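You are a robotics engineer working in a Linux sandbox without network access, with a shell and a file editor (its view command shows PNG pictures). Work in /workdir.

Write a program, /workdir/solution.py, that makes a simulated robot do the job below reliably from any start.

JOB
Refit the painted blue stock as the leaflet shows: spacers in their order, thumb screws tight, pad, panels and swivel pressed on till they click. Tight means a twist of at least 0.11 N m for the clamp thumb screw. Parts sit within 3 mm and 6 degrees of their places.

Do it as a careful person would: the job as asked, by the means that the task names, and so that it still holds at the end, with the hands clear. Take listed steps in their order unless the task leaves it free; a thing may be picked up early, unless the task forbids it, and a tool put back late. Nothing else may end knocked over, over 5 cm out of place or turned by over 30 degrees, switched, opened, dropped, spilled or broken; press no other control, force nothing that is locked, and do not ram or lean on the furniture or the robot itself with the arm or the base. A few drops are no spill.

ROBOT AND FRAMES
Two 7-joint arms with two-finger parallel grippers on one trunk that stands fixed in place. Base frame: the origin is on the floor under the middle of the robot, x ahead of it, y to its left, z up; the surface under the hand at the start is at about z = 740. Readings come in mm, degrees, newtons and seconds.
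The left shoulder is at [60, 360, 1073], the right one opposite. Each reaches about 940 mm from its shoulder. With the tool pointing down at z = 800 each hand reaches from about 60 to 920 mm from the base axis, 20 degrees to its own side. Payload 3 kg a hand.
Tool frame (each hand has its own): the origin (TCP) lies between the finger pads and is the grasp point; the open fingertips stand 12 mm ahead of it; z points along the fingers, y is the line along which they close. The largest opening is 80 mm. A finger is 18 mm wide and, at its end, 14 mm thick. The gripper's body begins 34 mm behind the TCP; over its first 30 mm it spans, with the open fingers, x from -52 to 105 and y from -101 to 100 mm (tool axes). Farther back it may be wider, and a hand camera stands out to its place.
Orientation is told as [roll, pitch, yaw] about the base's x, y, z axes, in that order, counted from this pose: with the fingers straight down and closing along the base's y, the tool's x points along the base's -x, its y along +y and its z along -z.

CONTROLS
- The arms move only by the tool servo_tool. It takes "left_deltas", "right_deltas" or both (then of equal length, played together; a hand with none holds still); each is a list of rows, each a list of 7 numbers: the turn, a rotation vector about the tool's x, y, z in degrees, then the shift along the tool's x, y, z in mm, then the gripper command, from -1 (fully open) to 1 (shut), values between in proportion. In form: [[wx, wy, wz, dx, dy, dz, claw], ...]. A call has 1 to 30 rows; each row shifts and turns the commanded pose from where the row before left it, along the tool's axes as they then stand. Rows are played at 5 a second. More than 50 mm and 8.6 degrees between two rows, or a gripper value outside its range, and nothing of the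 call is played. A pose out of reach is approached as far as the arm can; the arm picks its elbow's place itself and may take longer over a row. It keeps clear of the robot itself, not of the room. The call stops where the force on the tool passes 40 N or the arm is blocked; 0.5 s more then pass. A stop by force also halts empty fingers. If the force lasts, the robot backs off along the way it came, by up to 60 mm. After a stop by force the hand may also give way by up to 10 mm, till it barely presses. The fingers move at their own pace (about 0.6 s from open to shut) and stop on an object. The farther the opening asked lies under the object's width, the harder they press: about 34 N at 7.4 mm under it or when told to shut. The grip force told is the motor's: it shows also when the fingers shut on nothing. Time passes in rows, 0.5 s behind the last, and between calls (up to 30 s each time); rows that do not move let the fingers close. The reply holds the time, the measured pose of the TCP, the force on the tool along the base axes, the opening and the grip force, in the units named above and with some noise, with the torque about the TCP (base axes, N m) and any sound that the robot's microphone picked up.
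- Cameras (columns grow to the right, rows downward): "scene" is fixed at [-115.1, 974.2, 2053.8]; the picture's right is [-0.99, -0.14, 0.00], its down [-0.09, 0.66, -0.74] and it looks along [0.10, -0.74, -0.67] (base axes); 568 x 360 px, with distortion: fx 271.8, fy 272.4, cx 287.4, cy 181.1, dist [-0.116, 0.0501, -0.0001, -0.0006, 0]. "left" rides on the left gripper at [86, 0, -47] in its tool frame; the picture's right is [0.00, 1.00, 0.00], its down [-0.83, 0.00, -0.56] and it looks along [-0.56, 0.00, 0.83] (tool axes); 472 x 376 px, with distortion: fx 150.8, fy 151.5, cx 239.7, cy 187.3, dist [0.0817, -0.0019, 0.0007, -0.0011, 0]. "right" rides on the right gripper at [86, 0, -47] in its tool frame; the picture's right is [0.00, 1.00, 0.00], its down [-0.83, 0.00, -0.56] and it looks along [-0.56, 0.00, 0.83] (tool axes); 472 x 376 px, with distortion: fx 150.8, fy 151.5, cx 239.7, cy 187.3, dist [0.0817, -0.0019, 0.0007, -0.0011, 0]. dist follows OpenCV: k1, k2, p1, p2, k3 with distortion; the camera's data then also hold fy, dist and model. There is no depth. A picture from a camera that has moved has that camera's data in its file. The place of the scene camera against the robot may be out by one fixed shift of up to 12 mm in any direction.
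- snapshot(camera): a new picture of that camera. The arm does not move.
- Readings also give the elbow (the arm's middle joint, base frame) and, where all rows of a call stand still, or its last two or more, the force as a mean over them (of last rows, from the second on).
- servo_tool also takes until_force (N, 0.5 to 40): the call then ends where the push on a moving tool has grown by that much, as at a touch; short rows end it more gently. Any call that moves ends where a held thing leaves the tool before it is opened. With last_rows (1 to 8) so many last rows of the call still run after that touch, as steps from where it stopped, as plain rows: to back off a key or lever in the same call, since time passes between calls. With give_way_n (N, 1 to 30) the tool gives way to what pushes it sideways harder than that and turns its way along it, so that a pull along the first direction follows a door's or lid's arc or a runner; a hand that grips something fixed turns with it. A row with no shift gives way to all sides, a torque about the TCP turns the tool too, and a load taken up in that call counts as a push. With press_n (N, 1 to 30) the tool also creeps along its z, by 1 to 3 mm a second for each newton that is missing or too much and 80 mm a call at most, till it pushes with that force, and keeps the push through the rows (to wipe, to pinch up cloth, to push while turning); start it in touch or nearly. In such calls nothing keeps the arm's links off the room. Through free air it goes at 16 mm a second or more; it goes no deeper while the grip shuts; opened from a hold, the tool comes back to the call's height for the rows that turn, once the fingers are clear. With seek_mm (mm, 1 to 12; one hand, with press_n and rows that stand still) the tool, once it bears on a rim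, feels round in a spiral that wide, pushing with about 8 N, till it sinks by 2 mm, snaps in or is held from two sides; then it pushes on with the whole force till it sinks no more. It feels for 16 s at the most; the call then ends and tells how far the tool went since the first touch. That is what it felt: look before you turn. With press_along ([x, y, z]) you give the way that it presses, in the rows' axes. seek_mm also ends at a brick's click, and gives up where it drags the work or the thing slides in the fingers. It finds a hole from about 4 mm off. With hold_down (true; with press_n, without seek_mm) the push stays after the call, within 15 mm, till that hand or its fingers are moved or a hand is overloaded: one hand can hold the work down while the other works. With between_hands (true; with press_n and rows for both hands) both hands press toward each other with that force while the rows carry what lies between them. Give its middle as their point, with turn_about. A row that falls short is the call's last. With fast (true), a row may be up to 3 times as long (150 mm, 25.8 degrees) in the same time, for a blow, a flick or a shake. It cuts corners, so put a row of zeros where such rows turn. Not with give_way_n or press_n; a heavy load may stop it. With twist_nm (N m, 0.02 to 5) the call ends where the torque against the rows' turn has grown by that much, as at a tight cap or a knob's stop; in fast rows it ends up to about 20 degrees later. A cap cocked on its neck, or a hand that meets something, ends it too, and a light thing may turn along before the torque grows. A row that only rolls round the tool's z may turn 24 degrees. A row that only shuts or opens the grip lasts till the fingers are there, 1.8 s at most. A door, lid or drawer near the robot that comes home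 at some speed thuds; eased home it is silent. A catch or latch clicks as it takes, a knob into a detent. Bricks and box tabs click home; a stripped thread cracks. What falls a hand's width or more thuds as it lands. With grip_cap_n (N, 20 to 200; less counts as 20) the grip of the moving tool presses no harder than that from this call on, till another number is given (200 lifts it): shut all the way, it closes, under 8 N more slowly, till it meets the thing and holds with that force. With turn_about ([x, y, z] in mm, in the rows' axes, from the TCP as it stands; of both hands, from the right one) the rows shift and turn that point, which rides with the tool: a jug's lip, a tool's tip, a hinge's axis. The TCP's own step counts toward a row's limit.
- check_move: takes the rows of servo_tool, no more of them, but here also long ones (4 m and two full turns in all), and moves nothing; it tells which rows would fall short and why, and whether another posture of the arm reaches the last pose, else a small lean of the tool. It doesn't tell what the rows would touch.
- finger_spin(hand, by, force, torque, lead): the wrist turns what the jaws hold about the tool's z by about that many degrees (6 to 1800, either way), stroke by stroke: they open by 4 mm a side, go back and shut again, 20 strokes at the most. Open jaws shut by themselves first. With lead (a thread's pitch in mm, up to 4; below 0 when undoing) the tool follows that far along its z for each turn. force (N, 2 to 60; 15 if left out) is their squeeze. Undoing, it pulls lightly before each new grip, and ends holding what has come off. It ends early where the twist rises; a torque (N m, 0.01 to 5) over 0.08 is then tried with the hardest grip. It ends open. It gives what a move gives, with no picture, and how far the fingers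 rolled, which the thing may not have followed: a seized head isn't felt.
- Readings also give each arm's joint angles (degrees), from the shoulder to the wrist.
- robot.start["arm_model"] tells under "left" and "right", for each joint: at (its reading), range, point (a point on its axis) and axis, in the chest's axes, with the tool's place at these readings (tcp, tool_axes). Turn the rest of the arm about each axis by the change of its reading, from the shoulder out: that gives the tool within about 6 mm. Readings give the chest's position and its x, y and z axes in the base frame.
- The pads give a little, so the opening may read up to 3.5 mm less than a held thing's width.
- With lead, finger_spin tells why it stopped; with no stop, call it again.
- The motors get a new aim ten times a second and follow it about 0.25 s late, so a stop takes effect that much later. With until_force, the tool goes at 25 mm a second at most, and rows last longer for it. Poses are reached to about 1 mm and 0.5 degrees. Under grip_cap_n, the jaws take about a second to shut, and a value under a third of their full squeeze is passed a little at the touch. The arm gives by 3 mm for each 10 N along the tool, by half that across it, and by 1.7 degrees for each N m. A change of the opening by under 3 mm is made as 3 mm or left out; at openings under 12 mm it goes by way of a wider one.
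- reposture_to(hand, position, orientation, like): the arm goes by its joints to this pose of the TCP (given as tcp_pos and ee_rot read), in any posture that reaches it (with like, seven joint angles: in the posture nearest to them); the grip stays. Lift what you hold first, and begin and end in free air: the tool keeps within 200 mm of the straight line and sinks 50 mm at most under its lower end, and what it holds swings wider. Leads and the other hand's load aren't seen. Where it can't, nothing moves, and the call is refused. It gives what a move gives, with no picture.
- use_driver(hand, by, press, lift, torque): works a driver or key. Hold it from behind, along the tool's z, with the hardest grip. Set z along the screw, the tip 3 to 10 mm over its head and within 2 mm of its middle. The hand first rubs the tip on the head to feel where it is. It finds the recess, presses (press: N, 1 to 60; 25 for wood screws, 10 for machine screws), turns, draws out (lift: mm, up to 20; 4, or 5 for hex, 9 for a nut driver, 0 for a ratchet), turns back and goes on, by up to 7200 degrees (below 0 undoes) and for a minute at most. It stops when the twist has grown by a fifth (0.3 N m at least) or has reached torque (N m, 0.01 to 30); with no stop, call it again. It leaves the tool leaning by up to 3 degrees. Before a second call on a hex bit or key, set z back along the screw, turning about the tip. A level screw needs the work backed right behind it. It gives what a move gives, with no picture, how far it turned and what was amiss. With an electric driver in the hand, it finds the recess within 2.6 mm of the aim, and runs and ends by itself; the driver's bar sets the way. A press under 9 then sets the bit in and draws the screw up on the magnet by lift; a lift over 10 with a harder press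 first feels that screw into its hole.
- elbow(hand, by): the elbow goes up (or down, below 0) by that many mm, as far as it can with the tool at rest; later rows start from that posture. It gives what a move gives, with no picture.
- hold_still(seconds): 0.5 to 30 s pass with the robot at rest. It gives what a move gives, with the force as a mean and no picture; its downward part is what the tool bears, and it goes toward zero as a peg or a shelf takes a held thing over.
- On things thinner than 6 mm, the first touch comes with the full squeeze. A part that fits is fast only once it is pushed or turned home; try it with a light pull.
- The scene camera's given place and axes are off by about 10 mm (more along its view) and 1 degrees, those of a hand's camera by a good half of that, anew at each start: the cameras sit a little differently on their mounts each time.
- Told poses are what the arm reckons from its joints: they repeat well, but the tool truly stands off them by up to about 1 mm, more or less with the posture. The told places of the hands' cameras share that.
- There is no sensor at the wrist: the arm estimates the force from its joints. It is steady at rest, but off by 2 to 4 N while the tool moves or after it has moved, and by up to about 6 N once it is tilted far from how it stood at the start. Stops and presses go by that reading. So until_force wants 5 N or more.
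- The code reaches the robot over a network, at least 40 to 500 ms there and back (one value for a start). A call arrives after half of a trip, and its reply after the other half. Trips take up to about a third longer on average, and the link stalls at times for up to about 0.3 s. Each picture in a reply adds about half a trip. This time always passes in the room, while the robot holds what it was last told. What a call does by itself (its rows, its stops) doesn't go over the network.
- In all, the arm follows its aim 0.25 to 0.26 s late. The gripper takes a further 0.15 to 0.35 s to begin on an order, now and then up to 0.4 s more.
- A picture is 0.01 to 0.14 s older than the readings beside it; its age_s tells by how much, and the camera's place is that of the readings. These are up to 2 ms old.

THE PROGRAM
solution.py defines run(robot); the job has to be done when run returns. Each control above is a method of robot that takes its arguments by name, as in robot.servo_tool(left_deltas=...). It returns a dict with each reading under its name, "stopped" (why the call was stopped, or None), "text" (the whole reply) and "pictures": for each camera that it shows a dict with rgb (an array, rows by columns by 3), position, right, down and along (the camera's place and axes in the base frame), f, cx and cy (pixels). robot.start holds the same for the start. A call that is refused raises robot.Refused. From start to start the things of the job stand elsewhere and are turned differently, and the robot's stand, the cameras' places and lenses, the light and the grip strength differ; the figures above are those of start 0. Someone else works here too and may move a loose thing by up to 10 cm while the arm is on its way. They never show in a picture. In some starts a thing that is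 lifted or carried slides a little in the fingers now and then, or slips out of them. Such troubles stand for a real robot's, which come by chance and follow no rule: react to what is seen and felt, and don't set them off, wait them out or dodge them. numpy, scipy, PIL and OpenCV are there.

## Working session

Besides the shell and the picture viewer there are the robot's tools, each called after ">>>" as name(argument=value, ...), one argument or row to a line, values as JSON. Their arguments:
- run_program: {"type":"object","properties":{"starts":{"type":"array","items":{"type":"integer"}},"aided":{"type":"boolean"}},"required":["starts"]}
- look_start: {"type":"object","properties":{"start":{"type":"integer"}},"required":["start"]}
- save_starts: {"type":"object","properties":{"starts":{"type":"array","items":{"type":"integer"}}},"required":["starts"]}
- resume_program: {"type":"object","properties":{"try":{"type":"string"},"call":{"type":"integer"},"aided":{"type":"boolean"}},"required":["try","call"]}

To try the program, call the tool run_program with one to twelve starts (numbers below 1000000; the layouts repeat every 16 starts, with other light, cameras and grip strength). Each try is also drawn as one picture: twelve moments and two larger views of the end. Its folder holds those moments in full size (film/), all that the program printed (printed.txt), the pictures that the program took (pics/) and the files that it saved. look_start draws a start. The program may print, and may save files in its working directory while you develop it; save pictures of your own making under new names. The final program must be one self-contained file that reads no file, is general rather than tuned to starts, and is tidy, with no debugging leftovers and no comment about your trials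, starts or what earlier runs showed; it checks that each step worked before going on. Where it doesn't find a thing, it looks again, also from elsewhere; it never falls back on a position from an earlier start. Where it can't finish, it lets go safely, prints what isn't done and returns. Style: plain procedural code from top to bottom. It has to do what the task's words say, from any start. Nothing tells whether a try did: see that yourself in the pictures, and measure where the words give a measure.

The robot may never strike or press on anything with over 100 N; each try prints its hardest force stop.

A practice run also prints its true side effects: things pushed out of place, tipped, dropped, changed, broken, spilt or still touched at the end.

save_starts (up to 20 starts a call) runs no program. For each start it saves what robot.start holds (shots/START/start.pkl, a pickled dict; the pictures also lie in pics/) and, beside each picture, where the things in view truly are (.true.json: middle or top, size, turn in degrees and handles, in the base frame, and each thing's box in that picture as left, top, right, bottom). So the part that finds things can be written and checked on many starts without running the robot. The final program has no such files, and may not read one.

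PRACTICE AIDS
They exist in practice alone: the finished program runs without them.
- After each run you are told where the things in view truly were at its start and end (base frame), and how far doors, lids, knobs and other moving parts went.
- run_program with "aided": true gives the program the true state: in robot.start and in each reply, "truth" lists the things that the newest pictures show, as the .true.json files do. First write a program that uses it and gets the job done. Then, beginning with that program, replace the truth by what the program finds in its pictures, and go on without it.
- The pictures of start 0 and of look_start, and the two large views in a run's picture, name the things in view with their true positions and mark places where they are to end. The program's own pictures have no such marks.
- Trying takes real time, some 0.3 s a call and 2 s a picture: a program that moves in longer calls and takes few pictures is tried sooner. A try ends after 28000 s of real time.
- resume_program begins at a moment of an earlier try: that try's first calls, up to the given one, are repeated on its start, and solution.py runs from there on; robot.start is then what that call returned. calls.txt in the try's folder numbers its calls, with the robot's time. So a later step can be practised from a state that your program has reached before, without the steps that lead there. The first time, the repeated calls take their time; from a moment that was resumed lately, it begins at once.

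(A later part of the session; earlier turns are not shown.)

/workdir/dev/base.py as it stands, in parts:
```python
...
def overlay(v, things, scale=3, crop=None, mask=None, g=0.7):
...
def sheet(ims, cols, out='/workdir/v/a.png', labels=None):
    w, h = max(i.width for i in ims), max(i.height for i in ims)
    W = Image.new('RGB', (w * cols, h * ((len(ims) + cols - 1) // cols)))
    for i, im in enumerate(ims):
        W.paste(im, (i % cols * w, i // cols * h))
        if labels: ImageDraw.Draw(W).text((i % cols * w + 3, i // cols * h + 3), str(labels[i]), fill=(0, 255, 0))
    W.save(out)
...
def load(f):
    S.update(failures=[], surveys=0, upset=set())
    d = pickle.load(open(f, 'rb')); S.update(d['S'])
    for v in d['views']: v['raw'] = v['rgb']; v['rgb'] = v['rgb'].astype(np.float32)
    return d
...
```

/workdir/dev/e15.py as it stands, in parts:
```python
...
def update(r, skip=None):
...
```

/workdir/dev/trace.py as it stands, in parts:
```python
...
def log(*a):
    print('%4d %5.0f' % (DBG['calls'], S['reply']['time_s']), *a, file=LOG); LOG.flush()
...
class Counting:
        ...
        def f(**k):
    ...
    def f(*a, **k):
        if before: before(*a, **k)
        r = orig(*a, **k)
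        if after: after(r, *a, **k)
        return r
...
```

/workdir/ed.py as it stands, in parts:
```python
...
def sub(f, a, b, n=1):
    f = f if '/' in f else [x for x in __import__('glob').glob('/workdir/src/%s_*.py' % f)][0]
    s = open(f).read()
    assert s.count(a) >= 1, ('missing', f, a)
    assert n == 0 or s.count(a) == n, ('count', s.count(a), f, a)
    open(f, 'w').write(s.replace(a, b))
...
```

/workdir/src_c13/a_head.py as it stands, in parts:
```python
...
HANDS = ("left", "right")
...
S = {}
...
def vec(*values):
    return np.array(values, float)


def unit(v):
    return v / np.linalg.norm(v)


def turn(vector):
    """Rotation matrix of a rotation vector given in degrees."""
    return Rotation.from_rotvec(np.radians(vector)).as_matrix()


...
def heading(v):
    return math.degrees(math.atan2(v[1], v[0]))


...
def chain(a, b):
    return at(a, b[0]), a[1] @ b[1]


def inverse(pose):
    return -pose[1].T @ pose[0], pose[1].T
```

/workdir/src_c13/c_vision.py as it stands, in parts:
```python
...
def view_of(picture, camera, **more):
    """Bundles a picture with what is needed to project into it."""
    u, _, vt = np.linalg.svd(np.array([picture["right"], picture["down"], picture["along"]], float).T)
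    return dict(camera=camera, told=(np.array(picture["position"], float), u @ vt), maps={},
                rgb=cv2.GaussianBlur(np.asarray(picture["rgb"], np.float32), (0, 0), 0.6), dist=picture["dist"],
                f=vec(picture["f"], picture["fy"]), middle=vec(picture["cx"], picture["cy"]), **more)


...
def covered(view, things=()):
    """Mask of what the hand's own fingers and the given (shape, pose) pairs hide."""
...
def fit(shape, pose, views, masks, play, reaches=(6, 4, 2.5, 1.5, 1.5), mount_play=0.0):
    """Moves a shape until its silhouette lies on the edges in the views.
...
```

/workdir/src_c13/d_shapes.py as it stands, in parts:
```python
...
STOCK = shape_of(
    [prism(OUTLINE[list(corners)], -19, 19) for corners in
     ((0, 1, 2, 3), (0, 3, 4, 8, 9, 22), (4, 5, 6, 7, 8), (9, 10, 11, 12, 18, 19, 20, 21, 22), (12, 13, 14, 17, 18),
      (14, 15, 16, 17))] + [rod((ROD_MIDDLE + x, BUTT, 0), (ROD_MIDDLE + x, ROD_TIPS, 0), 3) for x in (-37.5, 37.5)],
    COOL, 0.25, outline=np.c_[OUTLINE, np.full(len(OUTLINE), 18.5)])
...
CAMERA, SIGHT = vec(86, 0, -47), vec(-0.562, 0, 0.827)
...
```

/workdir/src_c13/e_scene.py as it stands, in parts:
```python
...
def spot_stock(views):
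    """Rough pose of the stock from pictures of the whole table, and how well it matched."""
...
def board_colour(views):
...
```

```bash
cd /workdir && cat src/g_look.py
```

```text
# ---------------------------------------------------------------- looking

STOCK_SIGHTS = ((0, 0, 0, 210), (60, 0, 0, 210), (0, 0, -25, 200), (0, -25, 0, 170), (-60, 0, 15, 190),
                (-120, 0, 0, 210), (-180, 0, -45, 210))
STATIONS = {"left": ((-130, 80, 15), (20, 130, 0), (20, 330, 0), (-130, 310, 15)),
            "right": ((-130, -140, 15), (20, -300, 0), (-130, -400, 15))}
STATION_SHIFTS = ((0, 0, 0), (-30, 60, -35), (25, -60, -35))
CLOSE_PLACES = ((-15, 55, 125), (-70, 0, 125), (-15, -55, 125))
CLOSE_TURNS = ((0, 0), (0, -12), (50, 0), (-50, 0), (95, 0), (-95, 0))
FAR_TURNS = ((50, -15), (-50, -15), (95, -15), (-95, -15), (-135, -10), (-170, 0))
SLIDES = (-14, 14, -28, 28)
BIG_FIRST = ("cheek rest", "recoil pad", *SPACERS, "carbon panel", "rubber panel", *SCREWS, "swivel")


def camera_pose(hand, place, R):
    """Tool pose with the camera at this place, or as much higher as is safe."""
    pose = (place - R @ CAMERA, R)
    return raised(pose, free_height(hand, [pose], 80))


def look(hand, pose):
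    """A list with the picture from this tool pose; it is empty where the arm does not reach."""
    if strain(hand, pose) == math.inf or not reachable(hand, [pose]):
        return []
    travel(hand, *pose, 80)
    shift(hand, 0.0, rest=1)
    return [snap(hand)]


def close_views(hand, centre):
    """Pictures of a point from three sides, with the hand turned the way that lets it come nearest."""
    def cost(poses):
        return sum(min(strain(hand, pose), 60) + (pose[0][2] - centre[2]) / 4 for pose in poses)

    def round_it(yaw, pitch):
        return [camera_pose(hand, centre + turn(yaw * Z) @ place, upright(yaw, 0, pitch)) for place in CLOSE_PLACES]

    for turns in (CLOSE_TURNS, CLOSE_TURNS + FAR_TURNS):
        poses = min((round_it(SIDE[hand] * yaw, pitch) for yaw, pitch in turns), key=cost)
        if sum(strain(hand, pose) < math.inf for pose in poses) > 1:
            break
    nearest_first = sorted((poses, poses[::-1]), key=lambda order: np.linalg.norm(order[0][0] - tool(hand)[0]))[0]
    views = [view for pose in nearest_first for view in look(hand, pose)]
    if len(views) < 2:
        raise Trouble("the %s hand cannot get a close look" % hand)
    return views


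def place_bench(stock):
    S["stock"] = stock
    S["bench"] = stock[0] * vec(1, 1, 0), turn(heading(stock[1][:, 0]) * Z)
    S["leaflet"], S["leaflet score"] = bench(vec(125, -50, 0)), 0.3


def find_stock():
    start = S["robot"].start["pictures"]
    views = [view_of(start[hand], hand, tool=tool(hand), jaws=opening(hand)) for hand in HANDS if hand in start]
    for hand, y in (("left", 150), ("right", -150), ("left", 350), ("right", -350), (None, None)):
        pose, score = spot_stock(views)
        if score > 0.5:
            return place_bench(pose)
        if hand:
            move(other(hand), vec(450, -500 * SIDE[hand], 1100), upright())
            move(hand, vec(520, y, 1100), upright(), rest=1)
            views = [snap(hand)]
    raise Trouble("the stock is nowhere to be seen")


def calibrate(hand):
    """Finds how the hand's camera sits on its mount, and the stock with it, from all round the stock."""
    take_over(hand)
    for attempt in range(3):
        target = at(S["stock"], vec(0, -52 + (40 - 15 * attempt) * SIDE[hand], 19))
        views = []
        for yaw, roll, pitch, far in STOCK_SIGHTS:
            turns = [upright(SIDE[hand] * yaw, SIDE[hand] * roll, share * pitch) for share in (1, 0.7)]
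            poses = [camera_pose(hand, target - far * R @ SIGHT, R) for R in turns]
            views += look(hand, poses[0] if strain(hand, poses[0]) < math.inf else poses[1])
        S["mount"][hand], S["white"][hand] = np.zeros(6), board_colour(views)
        rough = spot_stock(views[:1])[0] or S["stock"]
        pose, support = fit(STOCK, rough, views, [covered(view) for view in views], vec(5, 5, 2, 0.5, 0.5, 2),
                            (10, 8, 6, 4, 2.5, 1.5, 1.5, 1.5), mount_play=5)
        if support > 0.6:
            return place_bench(pose)
    raise Trouble("the %s camera could not be checked against the stock" % hand)


def loose():
    return [name for name in BIG_FIRST if name in S["poses"] and name not in S["done"]]


def shows(view, name):
    """Whether a picture shows most of a part's place from well above."""
    pose = S["poses"][name]
    sight = eye(view)[0] - pose[0]
    uv = project(view, at(pose, PARTS[name]["pieces"][0]))
    return np.linalg.norm(sight) < 1.5 * sight[2] and np.mean(sample(masks_for(name, pose, [view])[0], uv, 1) == 0) > 0.6


def forget_missing(views, names):
    """Forgets the places of parts that these pictures show to be gone. Returns whether there were any."""
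    gone = []
    for name in names:
        pose, near = S["poses"][name], [view for view in views if shows(view, name)]
        if near and name != "swivel" and not on_stock(name, pose):
            share = agreement(looks(name, pose), pose, near, masks_for(name, pose, near))
            if share is not None and share < 0.08:
                gone.append(name)
    for name in gone:
        del S["poses"][name]
    return bool(gone)


def survey():
    """Looks over the whole bench for the leaflet and for the parts that are not where they were."""
    views, aside = [], STATION_SHIFTS[S["surveys"] % len(STATION_SHIFTS)]
    S["surveys"] += 1
    S["stale"] = False
    for hand in sorted(HANDS, key=lambda hand: abs(tool(hand)[0][1])):
        take_over(hand)
        for x, y, pitch in STATIONS[hand]:
            views += look(hand, camera_pose(hand, bench(vec(x, y, 985) + aside)[0], upright(0, 0, pitch)))
    leaflet, score = spot_leaflet(views)
    if score > S["leaflet score"]:
        S["leaflet"], S["leaflet score"] = leaflet, score
    forget_missing(views, loose())
    for name in BIG_FIRST:
        if name not in S["poses"]:
            pose, score = recognise(name, views)
            if score > GOOD / 2:
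                S["poses"][name] = pose


def refit_stock(views):
    """Updates the stock's pose; the parts on it ride along. Beyond its play between the pegs, the whole board has slid."""
    masks = [covered(view, standing()[1:]) for view in views]
    pose, support = fit(STOCK, S["stock"], views, masks, vec(3, 3, 1, 0.3, 0.3, 2), (7, 5, 3, 2, 1.5, 1.5))
    if support < 0.5:
        raise Trouble("the stock is not where it was")
    slide = (pose[0] - S["bench"][0]) * vec(1, 1, 0)
    slide *= np.linalg.norm(slide) > 7
    for name, (p, R) in S["poses"].items():
        if on_stock(name, (p, R)):
            S["poses"][name] = chain(pose, chain(inverse(S["stock"]), (p, R)))
        elif floor_under(p) == BOARD:
            S["poses"][name] = p + slide, R
    S["stock"], S["bench"] = pose, (S["bench"][0] + slide, S["bench"][1])


def look_at_seat(hand, name):
    views = close_views(hand, at(S["stock"], vec(0, np.clip(PARTS[name]["seat"][1], -150, 60), 25)))
    refit_stock(views)
    return views


def measure(name, views):
    """Refines a part's pose from close pictures. Returns whether it was there."""
    known, kind = S["poses"][name], PARTS[name]["kind"]
    guesses, free = [known], not on_stock(name, known)
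    if free and kind == "plate":
        guesses += [(at(known, slide * X), known[1]) for slide in SLIDES]
    elif free and kind != "swivel" and not has_fallen(name, known):
        level = turn((heading(known[1][:, 0]) if kind != "screw" else 0) * Z)
        slides = (0, *SLIDES) if kind == "cheek" else (0,)
        guesses += [(known[0] + slide * level[:, 1], level @ tilt) for tilt in usual_tilts(name) for slide in slides]
    pose, score = best_fit(name, guesses, views)
    if name in S["upset"] or (score < 2 * GOOD and len(guesses) > 1 and kind != "plate"):
        pose, score = max((pose, score), recognise(name, views), key=lambda result: result[1])
    if score < GOOD:
        del S["poses"][name]
        return False
    if name == "recoil pad" and name in S["upset"] and free:
        facing = max((pose, (pose[0], pose[1] @ turn(180 * Z))), key=lambda either: hole_darkness(either, views))
        pose = best_fit(name, [facing], views)[0]
    if kind == "screw" and abs(pose[1][2, 2]) < 0.9:
        across = unit(np.cross(pose[1][:, 2], Z))
        pose = pose[0], np.c_[np.cross(across, pose[1][:, 2]), across, pose[1][:, 2]]
    S["poses"][name] = pose
    return True


def locate(hand, name):
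    """Measures a part from close by, following it where it lies a little way off."""
    for _ in range(3):
        expected = S["poses"][name][0]
        try:
            views = close_views(hand, expected)
        except Trouble:
            del S["poses"][name]
            raise
        if not measure(name, views):
            pose, score = recognise(name, views)
            if score < GOOD / 2:
                break
            S["poses"][name] = pose
        elif np.linalg.norm(S["poses"][name][0] - expected) < 25:
            return
    S["poses"].pop(name, None)
    raise Trouble("the %s is not where it was" % name)


def look_in_hand(hand):
    """Refines the pose of the held part between the fingers, where it may have slid."""
    check_grip(hand)
    name, held = S["held"][hand][:2]
    if PARTS[name]["kind"] == "plate":
        return
    view = snap(hand)
    view.update(told=chain(inverse(view["tool"]), view["told"]), tool=(np.zeros(3), np.eye(3)))
    roll = 5 if PARTS[name]["kind"] == "panel" else 0.7
    fits = [fit(PARTS[name], (held[0] + slide * Z, held[1]), [view], [covered(view)], vec(0.6, 0.5, 2.5, roll, 2.5, 1),
                (4, 2.5, 1.5, 1.5)) for slide in (0, 3.5, 7)]
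    pose, support = max(fits, key=lambda result: result[1] - 0.01 * np.linalg.norm(result[0][0] - held[0]))
    if support > 0.35:
        S["held"][hand][1] = pose
```

```bash
cd /workdir && cat src/c_vision.py; cat dev/base.py; ls runs/084_start93/pics | head -30 | tr '\n' ' '; cat runs/084_start93/pics/$(ls runs/084_start93/pics | grep json | sed -n 12p) | head -c 700
```

```text
# ---------------------------------------------------------------- pictures and silhouette fitting

def view_of(picture, camera, **more):
    """Bundles a picture with what is needed to project into it."""
    u, _, vt = np.linalg.svd(np.array([picture["right"], picture["down"], picture["along"]], float).T)
    return dict(camera=camera, told=(np.array(picture["position"], float), u @ vt), maps={},
                rgb=cv2.GaussianBlur(np.asarray(picture["rgb"], np.float32), (0, 0), 0.6), dist=picture["dist"],
                f=vec(picture["f"], picture["fy"]), middle=vec(picture["cx"], picture["cy"]), **more)


def snap(hand):
    picture = listen(S["robot"].snapshot(camera=hand))["pictures"][hand]
    return view_of(picture, hand, tool=tool(hand), jaws=opening(hand))


def eye(view, change=0.0):
    """Pose of the camera with the correction of its mount."""
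    mount = S["mount"][view["camera"]] + change
    return chain(view["told"], (mount[:3], turn(mount[3:])))


def pixels(view, local):
    """Pixel places of points given in the camera's axes."""
    flat = local[..., :2] / np.maximum(local[..., 2:], 1.0)
    x, y = flat[..., 0], flat[..., 1]
    k1, k2, p1, p2 = view["dist"][:4]
    r2 = np.minimum(x * x + y * y, 6.0)
    gain = 1 + k1 * r2 + k2 * r2 * r2
    bent = [x * gain + 2 * p1 * x * y + p2 * (r2 + 2 * x * x), y * gain + p1 * (r2 + 2 * y * y) + 2 * p2 * x * y]
    return np.stack(bent, -1) * view["f"] + view["middle"]


def project(view, points):
    return pixels(view, at(inverse(eye(view)), points))


def sample(image, uv, outside=0.0):
    uv = np.clip(uv, -50, 2000).astype(np.float32).reshape(-1, uv.shape[-2], 2)
    return cv2.remap(image, uv, None, cv2.INTER_LINEAR, borderValue=outside)


def tint(view, shape):
    """One-channel picture in which this shape is bright. For a pale one, a floor hides the edge of the board."""
    key = shape["tint"], shape.get("floor", -9.0)
    if key not in view["maps"]:
        colours, table = view["rgb"] / S["white"][view["camera"]], np.array(shape["tint"])
        view["maps"][key] = np.maximum((colours @ table[:, :3].T + table[:, 3]).min(2), key[1]).astype(np.float32)
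    return view["maps"][key]


def along_edges(view, corners, seen_from, spacing=3.0):
    """Evenly spaced points on a closed polygon, with the edge that each lies on."""
    following = np.roll(corners, -1, 0)
    uv = np.clip(pixels(view, at(seen_from, corners)), -300, 800)
    ends = np.concatenate([[0], np.cumsum(np.linalg.norm(np.roll(uv, -1, 0) - uv, axis=1))])
    steps = np.linspace(0, ends[-1], max(8, int(ends[-1] / spacing)), endpoint=False)
    edge = np.clip(np.searchsorted(ends, steps, "right") - 1, 0, len(corners) - 1)
    share = (steps - ends[edge]) / np.maximum(np.diff(ends)[edge], 1e-9)
    way = following[edge] - corners[edge]
    return corners[edge] + share[:, None] * way, way


def hull_of(view, piece, seen_from):
    """Points on the silhouette of a convex piece, with their edge directions."""
    local = at(seen_from, piece)
    flat = local[:, :2] / np.maximum(local[:, 2:], 1.0)
    order = cv2.convexHull(flat.astype(np.float32), returnPoints=False)[:, 0]
    return along_edges(view, piece[order], seen_from)


def paint(view, mask, pieces, pose):
    seen_from = chain(inverse(eye(view)), pose)
    for piece in pieces:
        if at(seen_from, piece)[:, 2].max() > 5:
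            uv = pixels(view, at(seen_from, hull_of(view, piece, seen_from)[0]))
            cv2.fillPoly(mask, [np.round(np.clip(uv, -3000, 3000) * 8).astype(np.int32)], 1, shift=3)
    return mask


def covered(view, things=()):
    """Mask of what the hand's own fingers and the given (shape, pose) pairs hide."""
    if "fingers" not in view["maps"]:
        mask = np.zeros(view["rgb"].shape[:2], np.uint8)
        if "tool" in view:
            paint(view, mask, finger_pieces(view["jaws"]), view["tool"])
            mask[GRIPPER_ROW:] = 1
        view["maps"]["fingers"] = mask
    mask = view["maps"]["fingers"].copy()
    for shape, pose in things:
        paint(view, mask, shape["pieces"], pose)
    return cv2.dilate(mask, np.ones((5, 5), np.uint8))


def contour(view, shape, pose, hidden):
    """Visible silhouette points in the shape's axes, their pixels and their outward normals."""
    seen_from = chain(inverse(eye(view)), pose)
    own = np.zeros_like(hidden)
    if "outline" in shape:
        points, ways = along_edges(view, shape["outline"], seen_from)
        sight = points - inverse(seen_from)[0]
        sight /= np.linalg.norm(sight, axis=1, keepdims=True)
        facing_away = (np.cross(Z, ways) * sight).sum(1) / np.linalg.norm(ways, axis=1) > 0.03
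        points, ways = points[facing_away], ways[facing_away]
    else:
        points, ways = map(np.concatenate, zip(*(hull_of(view, piece, seen_from) for piece in shape["pieces"])))
        paint(view, own, shape["pieces"], pose)
    local = at(seen_from, points)
    uv = pixels(view, local)
    tangent = pixels(view, at(seen_from, points + 0.01 * ways)) - uv
    normal = tangent[:, ::-1] * vec(1, -1) / np.maximum(np.linalg.norm(tangent, axis=1, keepdims=True), 1e-9)
    if not len(uv):
        return points, uv, normal
    free = (sample(hidden, uv + 2 * normal, 1)[0] + sample(hidden, uv - 2 * normal, 1)[0] == 0) & (local[:, 2] > 15)
    free &= sample(own, uv + 2 * normal)[0] == 0
    return points[free], uv[free], normal[free]


def find_edges(image, uv, normal, reach):
    """Offset and strength of the steepest fall of brightness along each normal."""
    steps = np.arange(-math.ceil(2 * reach) - 3, math.ceil(2 * reach) + 4) * 0.5
    line = uv[:, None] + steps[:, None] * normal[:, None]
    side = normal[:, None, ::-1] * vec(1, -1)
    profile = sum(sample(image, line + k * side, np.nan) for k in (-1, 0, 1)) / 3
    fall = np.nan_to_num(profile[:, :-4] - profile[:, 4:])
    steps, inner = steps[3:-3], fall[:, 1:-1]
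    peak = (inner >= fall[:, :-2]) & (inner > fall[:, 2:])
    best = np.argmax(inner * peak * np.exp(-0.5 * (steps / reach) ** 2), axis=1)
    rows = np.arange(len(uv))
    before, top, after = (fall[rows, best + k] for k in range(3))
    fine = 0.25 * (before - after) / np.minimum(before - 2 * top + after, -1e-6)
    return steps[best] + np.clip(fine, -0.5, 0.5), np.maximum(top, 0) * peak[rows, best]


def nudged(pose, change):
    return pose[0] + change[:3], turn(change[3:6]) @ pose[1]


def fit(shape, pose, views, masks, play, reaches=(6, 4, 2.5, 1.5, 1.5), mount_play=0.0):
    """Moves a shape until its silhouette lies on the edges in the views.

    play holds the expected errors of the pose (shift, then turn, along the base axes); with
    mount_play the camera's mount is corrected as well. Returns the pose and the share of the
    silhouette that found an edge.
    """
    play = np.concatenate([play, [0.3], mount_play * vec(1, 1, 1, 0.12, 0.12, 0.12)])
    loose = np.flatnonzero(play)
    total, support = np.zeros(13), 0.0
    for reach in reaches:
        slopes, misses, weights = [], [], []
        for view, mask in zip(views, masks):
            points, uv, normal = contour(view, shape, pose, mask)
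            if len(points) < 4:
                continue
            offset, strength = find_edges(tint(view, shape), uv, normal, reach)
            local = at(inverse(eye(view)), at(pose, points))
            slope = np.stack([((pixels(view, local + 0.05 * axis) - uv) * normal).sum(1) for axis in (X, Y, Z)], 1) / 0.05
            world = slope @ eye(view)[1].T
            slopes.append(np.hstack([world, np.radians(np.cross(points @ pose[1].T, world)), np.ones((len(uv), 1)),
                                     -slope, np.radians(np.cross(slope, local))]))
            misses.append(offset - total[6])
            weights.append(np.clip(strength / shape["contrast"], 0, 1) ** 2)
        if not slopes:
            return pose, 0.0
        slopes, misses, weights = np.vstack(slopes)[:, loose], np.concatenate(misses), np.concatenate(weights)
        change = np.zeros(13)
        for scale in (reach, reach / 2, reach / 4, reach / 4):
            trust = weights / (1 + ((misses - slopes @ change[loose]) / scale) ** 2)
            normal_matrix = slopes.T @ (slopes * trust[:, None]) + np.diag(play[loose] ** -2.0)
            change[loose] = np.linalg.solve(normal_matrix, slopes.T @ (trust * misses) - total[loose] / play[loose] ** 2)
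        pose, total = nudged(pose, change), total + change
        if mount_play:
            S["mount"][views[0]["camera"]] = S["mount"][views[0]["camera"]] + change[7:]
        support = np.mean(np.sqrt(weights) * np.exp(-0.5 * ((misses - slopes @ change[loose]) / 0.7) ** 2))
    return pose, support
import pickle, glob, sys, time
from PIL import Image, ImageDraw
for f in sorted(glob.glob('/workdir/src/[a-j]_*.py')):
    exec(compile(open(f).read(), f, 'exec'))
np.set_printoptions(suppress=True, precision=2, linewidth=200)
RUNS = {int(d.split('start')[-1]): d for d in sorted(glob.glob('/workdir/runs/03[34]_start*'))}
def lv(f):
    p = pickle.load(open(f, 'rb'))
    return view_of(p, p['hand'], tool=p['tool'], jaws=p['w'], truth=p['truth'], raw=p['rgb'], name=f.split('/')[-1][:-4])
def lvs(s, pat): return [lv(f) for f in sorted(glob.glob(RUNS[s] + '/' + pat + '.pkl'))]
def tr(v, name):
    t = v['truth'] or []
    if isinstance(t, dict): t = t['things']
    return [x for x in t if name in x['name']]
def fresh():
    S['mount'] = {c: np.zeros(6) for c in ('left', 'right', 'scene')}; S['white'] = {c: vec(136, 125, 110) for c in ('left', 'right', 'scene')}
fresh()
def overlay(v, things, scale=3, crop=None, mask=None, g=0.7):
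    im = Image.fromarray((255 * (v['raw'] / 255.) ** g).astype(np.uint8)); im = im.resize((im.width * scale, im.height * scale), Image.BICUBIC)
    d = ImageDraw.Draw(im); m = covered(v) if mask is None else mask; alluv = []
    for shape, pose in things:
        p, uv, n = contour(v, shape, pose, m)
        alluv += list(uv)
        for (u, w) in (uv + 0.5) * scale - 0.5: d.rectangle([u - .5, w - .5, u + .5, w + .5], fill=(255, 255, 0))
    if crop:
        c = ((np.min(alluv, 0) + np.max(alluv, 0)) / 2 if alluv else vec(236, 188)) * scale
        im = im.crop((int(c[0] - crop[0] / 2), int(c[1] - crop[1] / 2), int(c[0] + crop[0] / 2), int(c[1] + crop[1] / 2)))
    return im
def sheet(ims, cols, out='/workdir/v/a.png', labels=None):
    w, h = max(i.width for i in ims), max(i.height for i in ims)
    W = Image.new('RGB', (w * cols, h * ((len(ims) + cols - 1) // cols)))
    for i, im in enumerate(ims):
        W.paste(im, (i % cols * w, i // cols * h))
        if labels: ImageDraw.Draw(W).text((i % cols * w + 3, i // cols * h + 3), str(labels[i]), fill=(0, 255, 0))
    W.save(out)
def flat(vs, o, u, w, a0, a1, b0, b1, res=0.25, grid=10, g=0.6, mode='median'):
    o, u, w = map(np.array, (o, u, w))
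    a, b = np.meshgrid(np.arange(a0, a1, res), np.arange(b0, b1, res)); P = o + a[..., None] * u + b[..., None] * w
    ims = []
    for v in vs:
        uv = project(v, P).astype(np.float32)
        im = cv2.remap(v['raw'], uv, None, cv2.INTER_CUBIC).astype(float); im[sample(covered(v), uv, 1) > 0] = np.nan; ims.append(im)
    return ims
def gridim(im, a0, a1, b0, b1, res, grid=10, g=0.6):
    im = Image.fromarray((255 * (np.nan_to_num(im).clip(0, 255) / 255.) ** g).astype(np.uint8)); d = ImageDraw.Draw(im)
    A = range(-(-a0 // grid) * grid, a1 + 1, grid)
    for b in range(-(-b0 // grid) * grid, b1 + 1, grid):
        d.text((0, (b - b0) / res - 5), str(b), fill=(255, 255, 0))
        for a in A:
            x, y = (a - a0) / res, (b - b0) / res; d.line([x - 1, y, x + 1, y], fill=(255, 0, 0)); d.line([x, y - 1, x, y + 1], fill=(255, 0, 0))
    for a in A: d.text(((a - a0) / res - 8, 0), str(a), fill=(255, 255, 0))
    return im

CAL = pickle.load(open('/workdir/dev/cal2.pkl', 'rb'))[1]
def setup(s):
    fresh()
    for h in HANDS: S['mount'][h] = CAL[s, h][0]
    S['stock'] = CAL[s, 'left'][1]
    S['bench'] = (S['stock'][0] * vec(1, 1, 0), turn(heading(S['stock'][1][:, 0]) * Z))
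    for h in HANDS: S['white'][h] = board_colour(lvs(s, 'over_%s*' % h))
    S['poses'] = {n: bench(p['home'], turn(90 * Z) if n == 'swivel' else np.eye(3)) for n, p in PARTS.items() if 'home' in p}

def rundir(s): return sorted(glob.glob('/workdir/runs/*_start%s' % s))[-1]
def load(f):
    S.update(failures=[], surveys=0, upset=set())
    d = pickle.load(open(f, 'rb')); S.update(d['S'])
    for v in d['views']: v['raw'] = v['rgb']; v['rgb'] = v['rgb'].astype(np.float32)
    return d
def fingers_on(im, v, scale):
    m = cv2.resize(covered(v), None, fx=scale, fy=scale, interpolation=cv2.INTER_NEAREST); e = m - cv2.erode(m, np.ones((3, 3), np.uint8))
    a = np.array(im); a[e > 0] = (255, 0, 0); return Image.fromarray(a)
000_left.json 000_left.png 000_right.json 000_right.png 000_scene.json 000_scene.png 006_right.json 006_right.png 011_right.json 011_right.png 015_right.json 015_right.png 020_right.json 020_right.png 025_right.json 025_right.png 030_right.json 030_right.png 034_right.json 034_right.png 043_left.json 043_left.png 047_left.json 047_left.png 052_left.json 052_left.png 057_left.json 057_left.png 062_left.json 062_left.png {"position": [567.3, 27.9, 979.4], "right": [-0.8669, 0.4986, 0.0038], "down": [0.4144, 0.7162, 0.5616], "along": [0.2773, 0.4884, -0.8274], "f": 150.8, "cx": 239.7, "cy": 187.3, "fy": 151.5, "dist": [0.0817, -0.0019, 0.0007, -0.0011, 0], "model": "radial", "age_s": 0.033}
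```

```bash
cd /workdir && sed -n 85,106p src/e_scene.py; cat > dev/calib.py <<'E'
exec(open('dev/base.py').read())
import json,os
MOUNT = (CAMERA, np.c_[Y, np.cross(unit(SIGHT), Y), unit(SIGHT)])
def pic(f):
    d=json.load(open(f)); d['rgb']=np.array(Image.open(f[:-5]+'.png').convert('RGB')); hand=f[:-5].split('_')[-1]
    v=view_of(d,hand,jaws=80,raw=d['rgb']); v['tool']=chain(v['told'],inverse(MOUNT)); return v
def calviews(run,hand,skip=0):
    fs=[f for f in sorted(glob.glob(run+'/pics/*_%s.json'%hand),key=lambda f:int(os.path.basename(f).split('_')[0])) if '/000_' not in f]
    return [pic(f) for f in fs[skip:skip+7]]
E
cat > dev/c1.py <<'E'
exec(open('dev/calib.py').read())
run='runs/084_start93'
st=pickle.load(open(run+'/state0353.pkl','rb')); S.update(st); good=dict(st['mount']); stock=st['stock']
ims=[]
for skip in (0,7,14):
    vs=calviews(run,'left',skip)
    S['mount']=dict(good,left=np.zeros(6)); S['white']['left']=board_colour(vs)
    r,sc=spot_stock(vs[:1]); print('rough',r[0]-stock[0],heading(r[1][:,0]),sc)
    pose,sup=fit(STOCK,r,vs,[covered(v) for v in vs],vec(5,5,2,.5,.5,2),(10,8,6,4,2.5,1.5,1.5,1.5),mount_play=5)
    print(pose[0]-stock[0],S['mount']['left'],sup)
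    if skip==0: ims+=[overlay(v,[(STOCK,pose)],1) for v in vs[:4]]
    S['mount']=dict(good)
    pose,sup=fit(STOCK,stock,vs,[covered(v) for v in vs],vec(5,5,2,.5,.5,2),(4,2.5,1.5,1.5,1.5),mount_play=5)
    print('  from good',pose[0]-stock[0],S['mount']['left'],sup)
    if skip==0: ims+=[overlay(v,[(STOCK,pose)],1) for v in vs[:4]]
sheet(ims,4)
E
python3 dev/c1.py
```

```text
def spot_stock(views):
    """Rough pose of the stock from pictures of the whole table, and how well it matched."""
    plane = grid(TOP - 8, 4.0) + 560 * X
    turns = [turn(yaw * Z) for yaw in range(-30, 31, 5)]
    best = (None, 0.0)
    for view in views:
        score, which = match(laid_out(view, "blue", plane, covered(view))[0], STOCK["pieces"][:-2], turns, 4.0)
        cell = np.unravel_index(score.argmax(), score.shape)
        if score[cell] > best[1]:
            best = (vec(*plane[cell][:2], AXIS), turns[which[cell]]), score[cell]
    return best


def board_colour(views):
    strip = at(S["bench"], box(np.arange(-195, -85, 5), np.arange(-490, 350, 5), (BOARD,)))
    colours = []
    for view in views:
        uv = project(view, strip)
        colours.append(sample(view["rgb"], uv)[0][sample(covered(view), uv, 1)[0] == 0])
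    return np.median(np.vstack(colours), axis=0)


rough [ 15.84 -23.48  -0.48] 0.0 0.6033281
[  6.16 -14.18  -0.54] [ 2.92 -4.92 -1.64  0.19  0.52 -0.36] 0.4216747779225442
  from good [ 0.2   0.09 -0.19] [ 3.23 -4.79 16.59  0.11  0.36 -0.3 ] 0.9358192401765625
rough [ 15.84 -23.48  -0.48] 0.0 0.5986038
[  6.95 -13.99  -0.04] [ 2.15 -6.06 -3.26 -0.09  0.64 -0.4 ] 0.42337866662896106
  from good [0.12 0.04 0.  ] [ 3.23 -4.44 16.57  0.19  0.34 -0.32] 0.9077449985617878
rough [ 15.84 -23.48  -0.48] 5.0 0.5956368
[  6.48 -12.4   -0.33] [ 2.91 -4.88 -3.24  0.17  0.53 -0.33] 0.4268897325356365
  from good [ 0.17  0.06 -0.19] [ 3.19 -4.49 16.67  0.17  0.36 -0.21] 0.9237339278056286
```

```bash
cd /workdir && cat > dev/c2.py <<'E'
import glob,re,numpy as np
np.set_printoptions(suppress=True,precision=2)
M={}
for f in sorted(glob.glob('runs/0[5-9]*_start*/log.txt')):
    for m in re.finditer(r'calibrated (\w+) \[(.*?)\]',open(f).read()): M[f.split('_start')[1].split('/')[0],m[1]]=np.array(m[2].split(),float)
A=np.array(list(M.values())); print(len(A),A.mean(0),A.std(0),A.min(0),A.max(0))
E
python3 dev/c2.py
cat > dev/c3.py <<'E'
exec(open('dev/calib.py').read())
rng=np.random.default_rng(int(sys.argv[1]))
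runs=sorted(glob.glob('runs/08[14]_start*'))[int(sys.argv[1])::2]
for run in runs:
    st=pickle.load(open(sorted(glob.glob(run+'/state*.pkl'))[0],'rb')); good=dict(st['mount']); stock=st['stock']
    for hand in HANDS:
        S.update(st); vs=calviews(run,hand)
        want=np.r_[rng.normal(0,4.5,2),rng.normal(0,10),rng.normal(0,.5,3)]
        for v in vs:
            true=chain(v['told'],(good[hand][:3],turn(good[hand][3:]))); v['told']=chain(true,inverse((want[:3],turn(want[3:]))))
        out=[];t=time.time()
        for depth in (0,12,-12,24,-24):
            S['mount']=dict(good); S['mount'][hand]=vec(0,0,depth,0,0,0)
            r=spot_stock(vs[:1])[0]
            pose,sup=fit(STOCK,r,vs,[covered(v) for v in vs],vec(5,5,2,.5,.5,2),(10,8,6,4,2.5,1.5,1.5,1.5),mount_play=5)
            out.append('%.2f/%.1f'%(sup,np.linalg.norm(S['mount'][hand][:3]-want[:3])))
        print(run[5:],hand[0],np.round(want[:3]),*out,'%.0fs'%(time.time()-t),flush=True)
E
export OMP_NUM_THREADS=1; (python3 dev/c3.py 0 > /tmp/c0.txt & python3 dev/c3.py 1 > /tmp/c1.txt; wait); cat /tmp/c0.txt /tmp/c1.txt
```

```text
158 [ 0.19  0.3   0.23 -0.08  0.09 -0.12] [3.5  3.46 6.24 0.35 0.34 0.33] [ -9.7 -11.2 -16.8  -0.9  -0.9  -0.9] [10.4 11.7 17.9  0.7  1.   0.8]
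081_start73 l [ 1. -1.  6.] 0.92/0.1 0.92/0.1 0.92/0.2 0.92/0.1 0.44/21.2 1s
081_start73 r [ 6.  4. -7.] 0.92/0.1 0.92/0.2 0.92/0.1 0.92/0.2 0.92/0.1 1s
081_start75 l [-10.  -1. -12.] 0.91/0.1 0.91/0.1 0.91/0.1 0.91/0.1 0.91/0.1 1s
081_start75 r [ 2.  5. -1.] 0.92/0.1 0.92/0.1 0.92/0.1 0.92/0.1 0.92/0.2 1s
081_start77 l [ 4.  0. -7.] 0.92/0.0 0.92/0.1 0.92/0.0 0.92/0.1 0.92/0.1 1s
081_start77 r [-5. -1. -2.] 0.92/0.0 0.92/0.1 0.92/0.0 0.92/0.1 0.92/0.1 1s
081_start79 l [-3. -1.  8.] 0.93/0.3 0.93/0.3 0.48/10.2 0.93/0.2 0.40/19.8 1s
081_start79 r [6. 4. 3.] 0.92/0.1 0.92/0.2 0.92/0.1 0.92/0.2 0.92/0.0 1s
081_start81 l [8. 6. 4.] 0.88/0.2 0.88/0.2 0.88/0.2 0.88/0.2 0.33/19.7 1s
081_start81 r [-6.  2.  4.] 0.91/0.1 0.91/0.1 0.91/0.1 0.91/0.2 0.91/0.2 1s
081_start83 l [-2. -5. 17.] 0.43/18.3 0.92/0.0 0.43/20.6 0.92/0.0 0.40/37.7 1s
081_start83 r [7. 6. 6.] 0.87/0.2 0.87/0.3 0.87/0.2 0.87/0.3 0.87/0.1 1s
084_start85 l [ 5. -3. 18.] 0.42/17.1 0.92/0.1 0.41/21.1 0.92/0.1 0.39/17.0 1s
084_start85 r [0. 9. 2.] 0.93/0.1 0.93/0.0 0.93/0.1 0.93/0.1 0.93/0.1 1s
084_start87 l [-6.  3.  6.] 0.91/0.1 0.91/0.1 0.91/0.1 0.91/0.1 0.41/11.6 1s
084_start87 r [-1.  7. -4.] 0.92/0.1 0.92/0.1 0.93/0.1 0.92/0.2 0.93/0.1 1s
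084_start89 l [  1.  -3. -13.] 0.92/0.0 0.92/0.1 0.92/0.0 0.92/0.1 0.92/0.0 1s
084_start89 r [-1. -5.  9.] 0.94/0.2 0.94/0.2 0.94/0.2 0.94/0.3 0.94/0.3 1s
084_start91 l [-10.   2.  -6.] 0.91/0.1 0.91/0.1 0.91/0.1 0.91/0.1 0.91/0.1 1s
084_start91 r [ 3. -3. 14.] 0.89/0.1 0.89/0.1 0.89/0.1 0.89/0.2 0.89/0.2 1s
084_start93 l [4. 4. 1.] 0.94/0.2 0.94/0.2 0.94/0.2 0.94/0.2 0.42/20.7 1s
084_start93 r [-6.  1. -6.] 0.93/0.3 0.93/0.3 0.93/0.3 0.93/0.3 0.93/0.3 1s
084_start95 l [ 2.  6. -0.] 0.91/0.1 0.91/0.1 0.91/0.2 0.91/0.1 0.45/20.0 1s
084_start95 r [-11.   6.   3.] 0.94/0.0 0.94/0.1 0.94/0.1 0.94/0.1 0.50/9.8 1s
081_start74 l [2. 4. 3.] 0.89/0.0 0.89/0.0 0.89/0.0 0.89/0.1 0.41/19.2 1s
081_start74 r [-2.  3.  4.] 0.92/0.1 0.92/0.1 0.92/0.1 0.92/0.2 0.92/0.1 1s
081_start76 l [-3. -1. -5.] 0.90/0.1 0.90/0.1 0.90/0.1 0.90/0.1 0.44/19.2 1s
081_start76 r [-4. -1.  0.] 0.89/0.1 0.89/0.1 0.89/0.1 0.89/0.1 0.89/0.2 1s
081_start78 l [-12.  -9.  -2.] 0.92/0.1 0.92/0.1 0.92/0.1 0.92/0.1 0.92/0.1 1s
081_start78 r [10. -5. -4.] 0.92/0.1 0.92/0.1 0.92/0.0 0.92/0.1 0.92/0.1 1s
081_start80 l [-2. -7.  2.] 0.93/0.1 0.93/0.1 0.93/0.1 0.93/0.1 0.39/23.2 1s
081_start80 r [-0. -4. -1.] 0.92/0.0 0.92/0.1 0.92/0.1 0.92/0.1 0.92/0.1 1s
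081_start82 l [3. 4. 3.] 0.90/0.2 0.90/0.2 0.90/0.1 0.90/0.2 0.39/27.2 1s
081_start82 r [ 4. -5.  9.] 0.93/0.1 0.93/0.0 0.93/0.1 0.92/0.1 0.45/24.0 1s
081_start84 l [  0.   1. -10.] 0.90/0.0 0.90/0.0 0.90/0.0 0.90/0.1 0.90/0.1 1s
081_start84 r [  1.   3. -16.] 0.91/0.2 0.91/0.2 0.91/0.2 0.61/1.0 0.91/0.2 1s
084_start86 l [-4.  3.  3.] 0.92/0.0 0.92/0.0 0.92/0.0 0.92/0.1 0.43/18.5 1s
084_start86 r [-0. -2.  8.] 0.93/0.2 0.93/0.2 0.93/0.3 0.93/0.2 0.93/0.3 1s
084_start88 l [ 4.  3. -6.] 0.90/0.0 0.90/0.1 0.90/0.0 0.90/0.1 0.41/20.5 1s
084_start88 r [ 4.  1. -1.] 0.87/0.6 0.87/0.6 0.87/0.5 0.87/0.7 0.87/0.5 1s
084_start90 l [ -1.   0. -14.] 0.92/0.0 0.92/0.1 0.92/0.0 0.92/0.1 0.92/0.0 1s
084_start90 r [-1.  3. 12.] 0.90/0.1 0.90/0.0 0.90/0.2 0.90/0.0 0.47/10.2 1s
084_start92 l [ 8. -1. -7.] 0.92/0.0 0.92/0.0 0.92/0.1 0.92/0.0 0.92/0.1 1s
084_start92 r [ 0.  0. -7.] 0.94/0.1 0.94/0.1 0.94/0.1 0.93/0.2 0.94/0.1 1s
084_start94 l [  7.  -7. -25.] 0.91/0.2 0.91/0.2 0.91/0.1 0.92/0.2 0.91/0.1 1s
084_start94 r [-6.  3. -8.] 0.92/0.0 0.92/0.1 0.92/0.0 0.92/0.2 0.92/0.1 1s
084_start96 l [-2.  1. -2.] 0.89/0.0 0.89/0.1 0.89/0.0 0.89/0.1 0.89/0.0 1s
084_start96 r [  0.  -5. -11.] 0.90/0.1 0.90/0.1 0.90/0.1 0.90/0.2 0.90/0.1 1s
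```

```bash
cd /workdir && python3 - <<'E'
exec(open('ed.py').read())
sub('g','''        S["mount"][hand], S["white"][hand] = np.zeros(6), board_colour(views)
        rough = spot_stock(views[:1])[0] or S["stock"]
        pose, support = fit(STOCK, rough, views, [covered(view) for view in views], vec(5, 5, 2, 0.5, 0.5, 2),
                            (10, 8, 6, 4, 2.5, 1.5, 1.5, 1.5), mount_play=5)
        if support''','''        S["white"][hand], masks, fits = board_colour(views), [covered(view) for view in views], []
        for depth in (0, 12, -12, 24):
            S["mount"][hand] = vec(0, 0, depth, 0, 0, 0)
            rough = spot_stock(views[:1])[0] or S["stock"]
            found = fit(STOCK, rough, views, masks, vec(5, 5, 2, 0.5, 0.5, 2), (10, 8, 6, 4, 2.5, 1.5, 1.5, 1.5), mount_play=5)
            fits.append((*found, S["mount"][hand]))
        pose, support, S["mount"][hand] = max(fits, key=lambda result: result[1])
        if support''')
E
./lg.sh 95 250 | awk '$1>=752 && $1<=800' | grep -v "far \|fit " | cut -c1-250; ./lg.sh 93 250 | awk '$1>=920 && $1<=952' | grep -v "far \|fit " | cut -c1-250; cat src/b_motion.py | sed -n 1,116p
```

```text
 755  1112   pick left second thumb screw cost 11.1 lean [-36.5  -8.5] yaw 103 at [3.2 0.  2.4] cant 0
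 761  1129     shut on 25.3 miss [-0.1  0.3 -0.1] F [ 2.   2.2 -0.5] J [-12.0, 32.3, 10.5, 125.7, 66.7, 34.7, 39.3]
 762  1130    picked w 25.3
 769  1139    inhand second thumb screw shift [ 0.   0.2 -0.4] turn [-0.  -0.3  0. ] w 25.3 at [ -25.1 -110.3  865.9] yaw 179.9 tilt 0.5 | err [-0.2 -0.5  1.4] true yaw 168.0 tilt 1 pic 117
 771  1144      feel left [ -0.   -0.  -13.5] went 10.6 at [ -28.1 -111.7  829.7] F [-0.2  1.8 -0.2] stop
 775  1151       SHORT left [-2.4  0.9 -0.5] at [599.6 -17.2 868.3] [18.0, -26.2, -37.9] J [55.0, 49.0, -16.9, 77.5, 163.6, -32.8, -155.3] F [-0.3  1.6 -0.8]
 776  1152       SHORT left [-3.1  1.9  9.1] at [598.9 -16.2 866.9] [17.7, -24.7, -41.1] J [52.3, 48.3, -13.8, 77.7, 163.1, -32.8, -159.6] F [ 0.5  2.  -1.5]
 776  1152 TROUBLE <run_path>.Trouble: the left arm does not reach ['f', 'refit', 'drive_home', 'tighten', 'lower', 'travel']
 778  1154 PART second thumb screw real 740
 778  1154   survey
 779  1154       unreachable : row 2, 3 (row 2: joint 5, 6 at its end (1 is at the shoulder); short by 243.0 mm and 56.0 degrees; another p
 780  1154       unreachable : row 2, 3, 4 (row 2: joint 5, 6 at its end (1 is at the shoulder); short by 139.0 mm and 21.0 degrees; anothe
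 784  1158       SHORT left [  78.3 -277.5  -73.4] at [528.3 222.5 926.6] [6.7, -15.4, -20.6] J [16.6, 18.5, 5.8, 114.6, 163.4, -32.7, -165.0] F [ 1.   1.6 -1. ]
 785  1159       SHORT left [  72.  -257.4  -70.3] at [522.  242.6 929.7] [6.0, -15.2, -19.1] J [12.7, 16.5, 7.0, 117.0, 164.8, -32.3, -167.2] F [ 0.5  1.6 -0.4]
 786  1160       SHORT left [ -0.5   0.7 -43.1] at [521.5 243.3 936.9] [6.3, -15.6, -19.2] J [12.5, 15.6, 7.4, 117.2, 164.3, -32.7, -166.8] F [ 0.4  0.9 -0.1]
 787  1161       SHORT left [-25.4   0.5 -38. ] at [524.6 243.8 942. ] [6.2, -16.3, -19.1] J [11.4, 15.2, 8.3, 116.9, 164.4, -32.7, -167.1] F [ 0.7  0.6 -0.7]
 787  1161 TROUBLE <run_path>.Trouble: the left arm does not get up ['f', 'refit', 'f', 'survey', 'take_over', 'park', 'get_up']
 789  1163 PART second thumb screw real 743
 789  1163   survey
 790  1163       unreachable : row 2, 3 (row 2: joint 5, 6 at its end (1 is at the shoulder); short by 157.0 mm and 37.0 degrees; another p
 794  1165       SHORT left [  69.1 -237.5  -55.5] at [519.1 262.5 944.5] [5.4, -15.9, -17.8] J [4.3, 13.8, 13.2, 118.6, 164.8, -32.8, -168.7] F [-0.4  0.9  0.6]
 795  1166       SHORT left [  64.6 -227.3  -54.8] at [514.6 272.7 945.2] [5.4, -15.8, -17.0] J [2.1, 12.9, 14.3, 119.9, 164.6, -32.5, -168.7] F [0.5 0.7 0.1]
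 796  1167       SHORT left [ -0.5   0.9 -28.4] at [514.1 273.6 951.6] [5.2, -16.5, -17.0] J [0.0, 11.9, 16.3, 120.3, 164.8, -32.5, -169.0] F [-0.3  1.3 -0.3]
 797  1168       SHORT left [-30.5  -0.3 -25.1] at [519.5 273.3 954.9] [5.5, -16.9, -17.0] J [0.0, 12.1, 16.3, 119.5, 164.3, -32.8, -168.7] F [-0.4  1.2  0.2]
 922  1427     shut on 25.2 miss [-0.1 -0.1  0.2] F [-0.9  1.6 -0.9] J [-44.0, 41.3, 22.6, 117.1, 59.5, 44.2, 35.9]
 923  1428    picked w 25.2
 932  1439    inhand second thumb screw shift [0.1 1.  0.9] turn [-0.3  1.3  0.5] w 25.2 at [ -24.4 -111.4  845.6] yaw 178.9 tilt 1.7 | err [-0.7  1.2  1.1] true yaw -165.0 tilt 1 pic 165
 938  1446      feel left [ -0.   -0.  -13.5] went 2.6 at [ -29.  -113.2  838.9] F [ 0.7  1.7 -0.7] stop
 941  1450      feel left [ -0.   -0.  -13.5] went 1.6 at [ -27.6 -113.9  839.9] F [1.2 1.2 1. ] stop
 946  1457      feel left [ -0.   -0.  -13.5] went 10.0 at [ -28.6 -112.7  831.5] F [ 1.2  0.9 -0.3] stop
 950  1463       SHORT left [-3.2  1.4 -1.7] at [597.5  32.5 863.7] [11.3, -22.2, -32.8] J [42.2, 43.9, -6.1, 83.6, 162.8, -32.9, -159.1] F [-0.3  1.3  0.6]
 951  1464       SHORT left [-4.5  3.   4.5] at [596.2  34.1 862.5] [10.9, -21.3, -36.1] J [39.3, 43.4, -3.0, 84.1, 162.5, -32.8, -163.4] F [ 0.2  1.5 -0.7]
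 951  1464 TROUBLE <run_path>.Trouble: the left arm does not reach ['f', 'refit', 'drive_home', 'tighten', 'lower', 'travel']


# ---------------------------------------------------------------- moving the arms

STIFFNESS = 2.2


def call(name, **arguments):
    S["reply"] = getattr(S["robot"], name)(**arguments)
    return listen(S["reply"])


def listen(reply):
    """Keeps track of whether the part in work is latched: it snaps as it goes home and pops when it comes out."""
    for line in reply["text"].split("\n"):
        for sound in re.findall("snap|click|pop", line) if line.startswith("heard") else ():
            S["latched"] = sound != "pop"
    return reply


def tool(hand):
    reply = S["reply"]
    R = Rotation.from_euler("xyz", reply[hand + "_ee_rot"], degrees=True).as_matrix()
    return np.array(reply[hand + "_tcp_pos"], float), R @ DOWN


def force(hand):
    return np.array(S["reply"][hand + "_ft_force"], float)


def opening(hand):
    return S["reply"][hand + "_grip_width"]


def other(hand):
    return HANDS[hand == "left"]


def take_pose_as_aim(hand):
    S["command"][hand] = S["aim"][hand] = tool(hand)


def row(hand, spin=(0, 0, 0), shift=(0, 0, 0)):
    return [*map(float, spin), *map(float, shift), float(np.clip(1 - S["jaws"][hand] / 40, -1, 1))]


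def rows_between(hand, start, end, step, spin=8.0):
    whole = angle_of(start[1].T @ end[1])
    count = max(1, math.ceil(max(np.linalg.norm(end[0] - start[0]) / step, np.linalg.norm(whole) / spin)))
    shift = (end[0] - start[0]) / count
    return [row(hand, whole / count, (start[1] @ turn(whole * i / count)).T @ shift) for i in range(count)]


def move(hand, p, R=None, jaws=None, step=45.0, guard=None, rest=0, via=()):
    """Moves along straight lines; with guard it ends at a touch. Returns whether it was stopped."""
    start = S["command"][hand]
    p = np.asarray(p, float)
    R = S["aim"][hand][1] if R is None else R
    if jaws is not None:
        S["jaws"][hand] = jaws
    poses = [start, *via, (p, R)]
    rows = [r for a, b in zip(poses, poses[1:]) for r in rows_between(hand, a, b, step)] + [row(hand)] * rest
    extra = {"until_force": guard} if guard else {}
    for first in range(0, len(rows), 30):
        stopped = call("servo_tool", **{hand + "_deltas": rows[first:first + 30]}, **extra)["stopped"]
        if stopped:
            break
    now = tool(hand)
    if stopped:
        way = p - start[0]
        gentle = guard and "changed by" in stopped and not via and np.linalg.norm(angle_of(start[1].T @ R)) < 1.5
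        reached = start[0] + way * ((now[0] - start[0]) @ way) / max(way @ way, 1e-9)
        S["command"][hand] = (reached, R) if gentle else now
        S["aim"][hand] = (S["command"][hand][0], R if gentle else now[1])
        return True
    miss, twist = now[0] - p, angle_of(R.T @ now[1])
    far = np.linalg.norm(miss) > 1.5 or np.linalg.norm(twist) > 1.5
    share = 1.0 if far else 0.5
    S["command"][hand] = (p + share * miss, R @ turn(share * twist))
    S["aim"][hand] = (p, R)
    return False


def shift(hand, by, **options):
    return move(hand, S["aim"][hand][0] + by, **options)


def settle(hand, p, R=None, **options):
    """Moves, then corrects the small miss that is left. Returns whether it was stopped."""
    stopped = move(hand, p, R, **options)
    for _ in range(4):
        now = tool(hand)
        twist = np.linalg.norm(angle_of(S["aim"][hand][1].T @ now[1]))
        if stopped or (np.abs(now[0] - p).max() < 0.45 and twist < 0.35):
            break
        stopped = move(hand, p, guard=options.get("guard"))
    return stopped


def feel(hand, by, limit=5.0, step=1.5):
    """Creeps on until a touch; the aim then lies where the tool has got to. Returns how far that is."""
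    start, R = S["aim"][hand]
    shift(hand, by, step=step, guard=limit)
    went = (tool(hand)[0] - start) @ unit(by)
    S["aim"][hand] = (start + went * unit(by), R)
    return went


def press(hand, way, newtons, **options):
    R = S["aim"][hand][1]
    call("servo_tool", **{hand + "_deltas": [row(hand)] * 3}, press_n=newtons,
         press_along=[float(v) for v in R.T @ way], **options)
    S["aim"][hand] = (tool(hand)[0], R)
    S["command"][hand] = (tool(hand)[0] + way * newtons / STIFFNESS, R)
```

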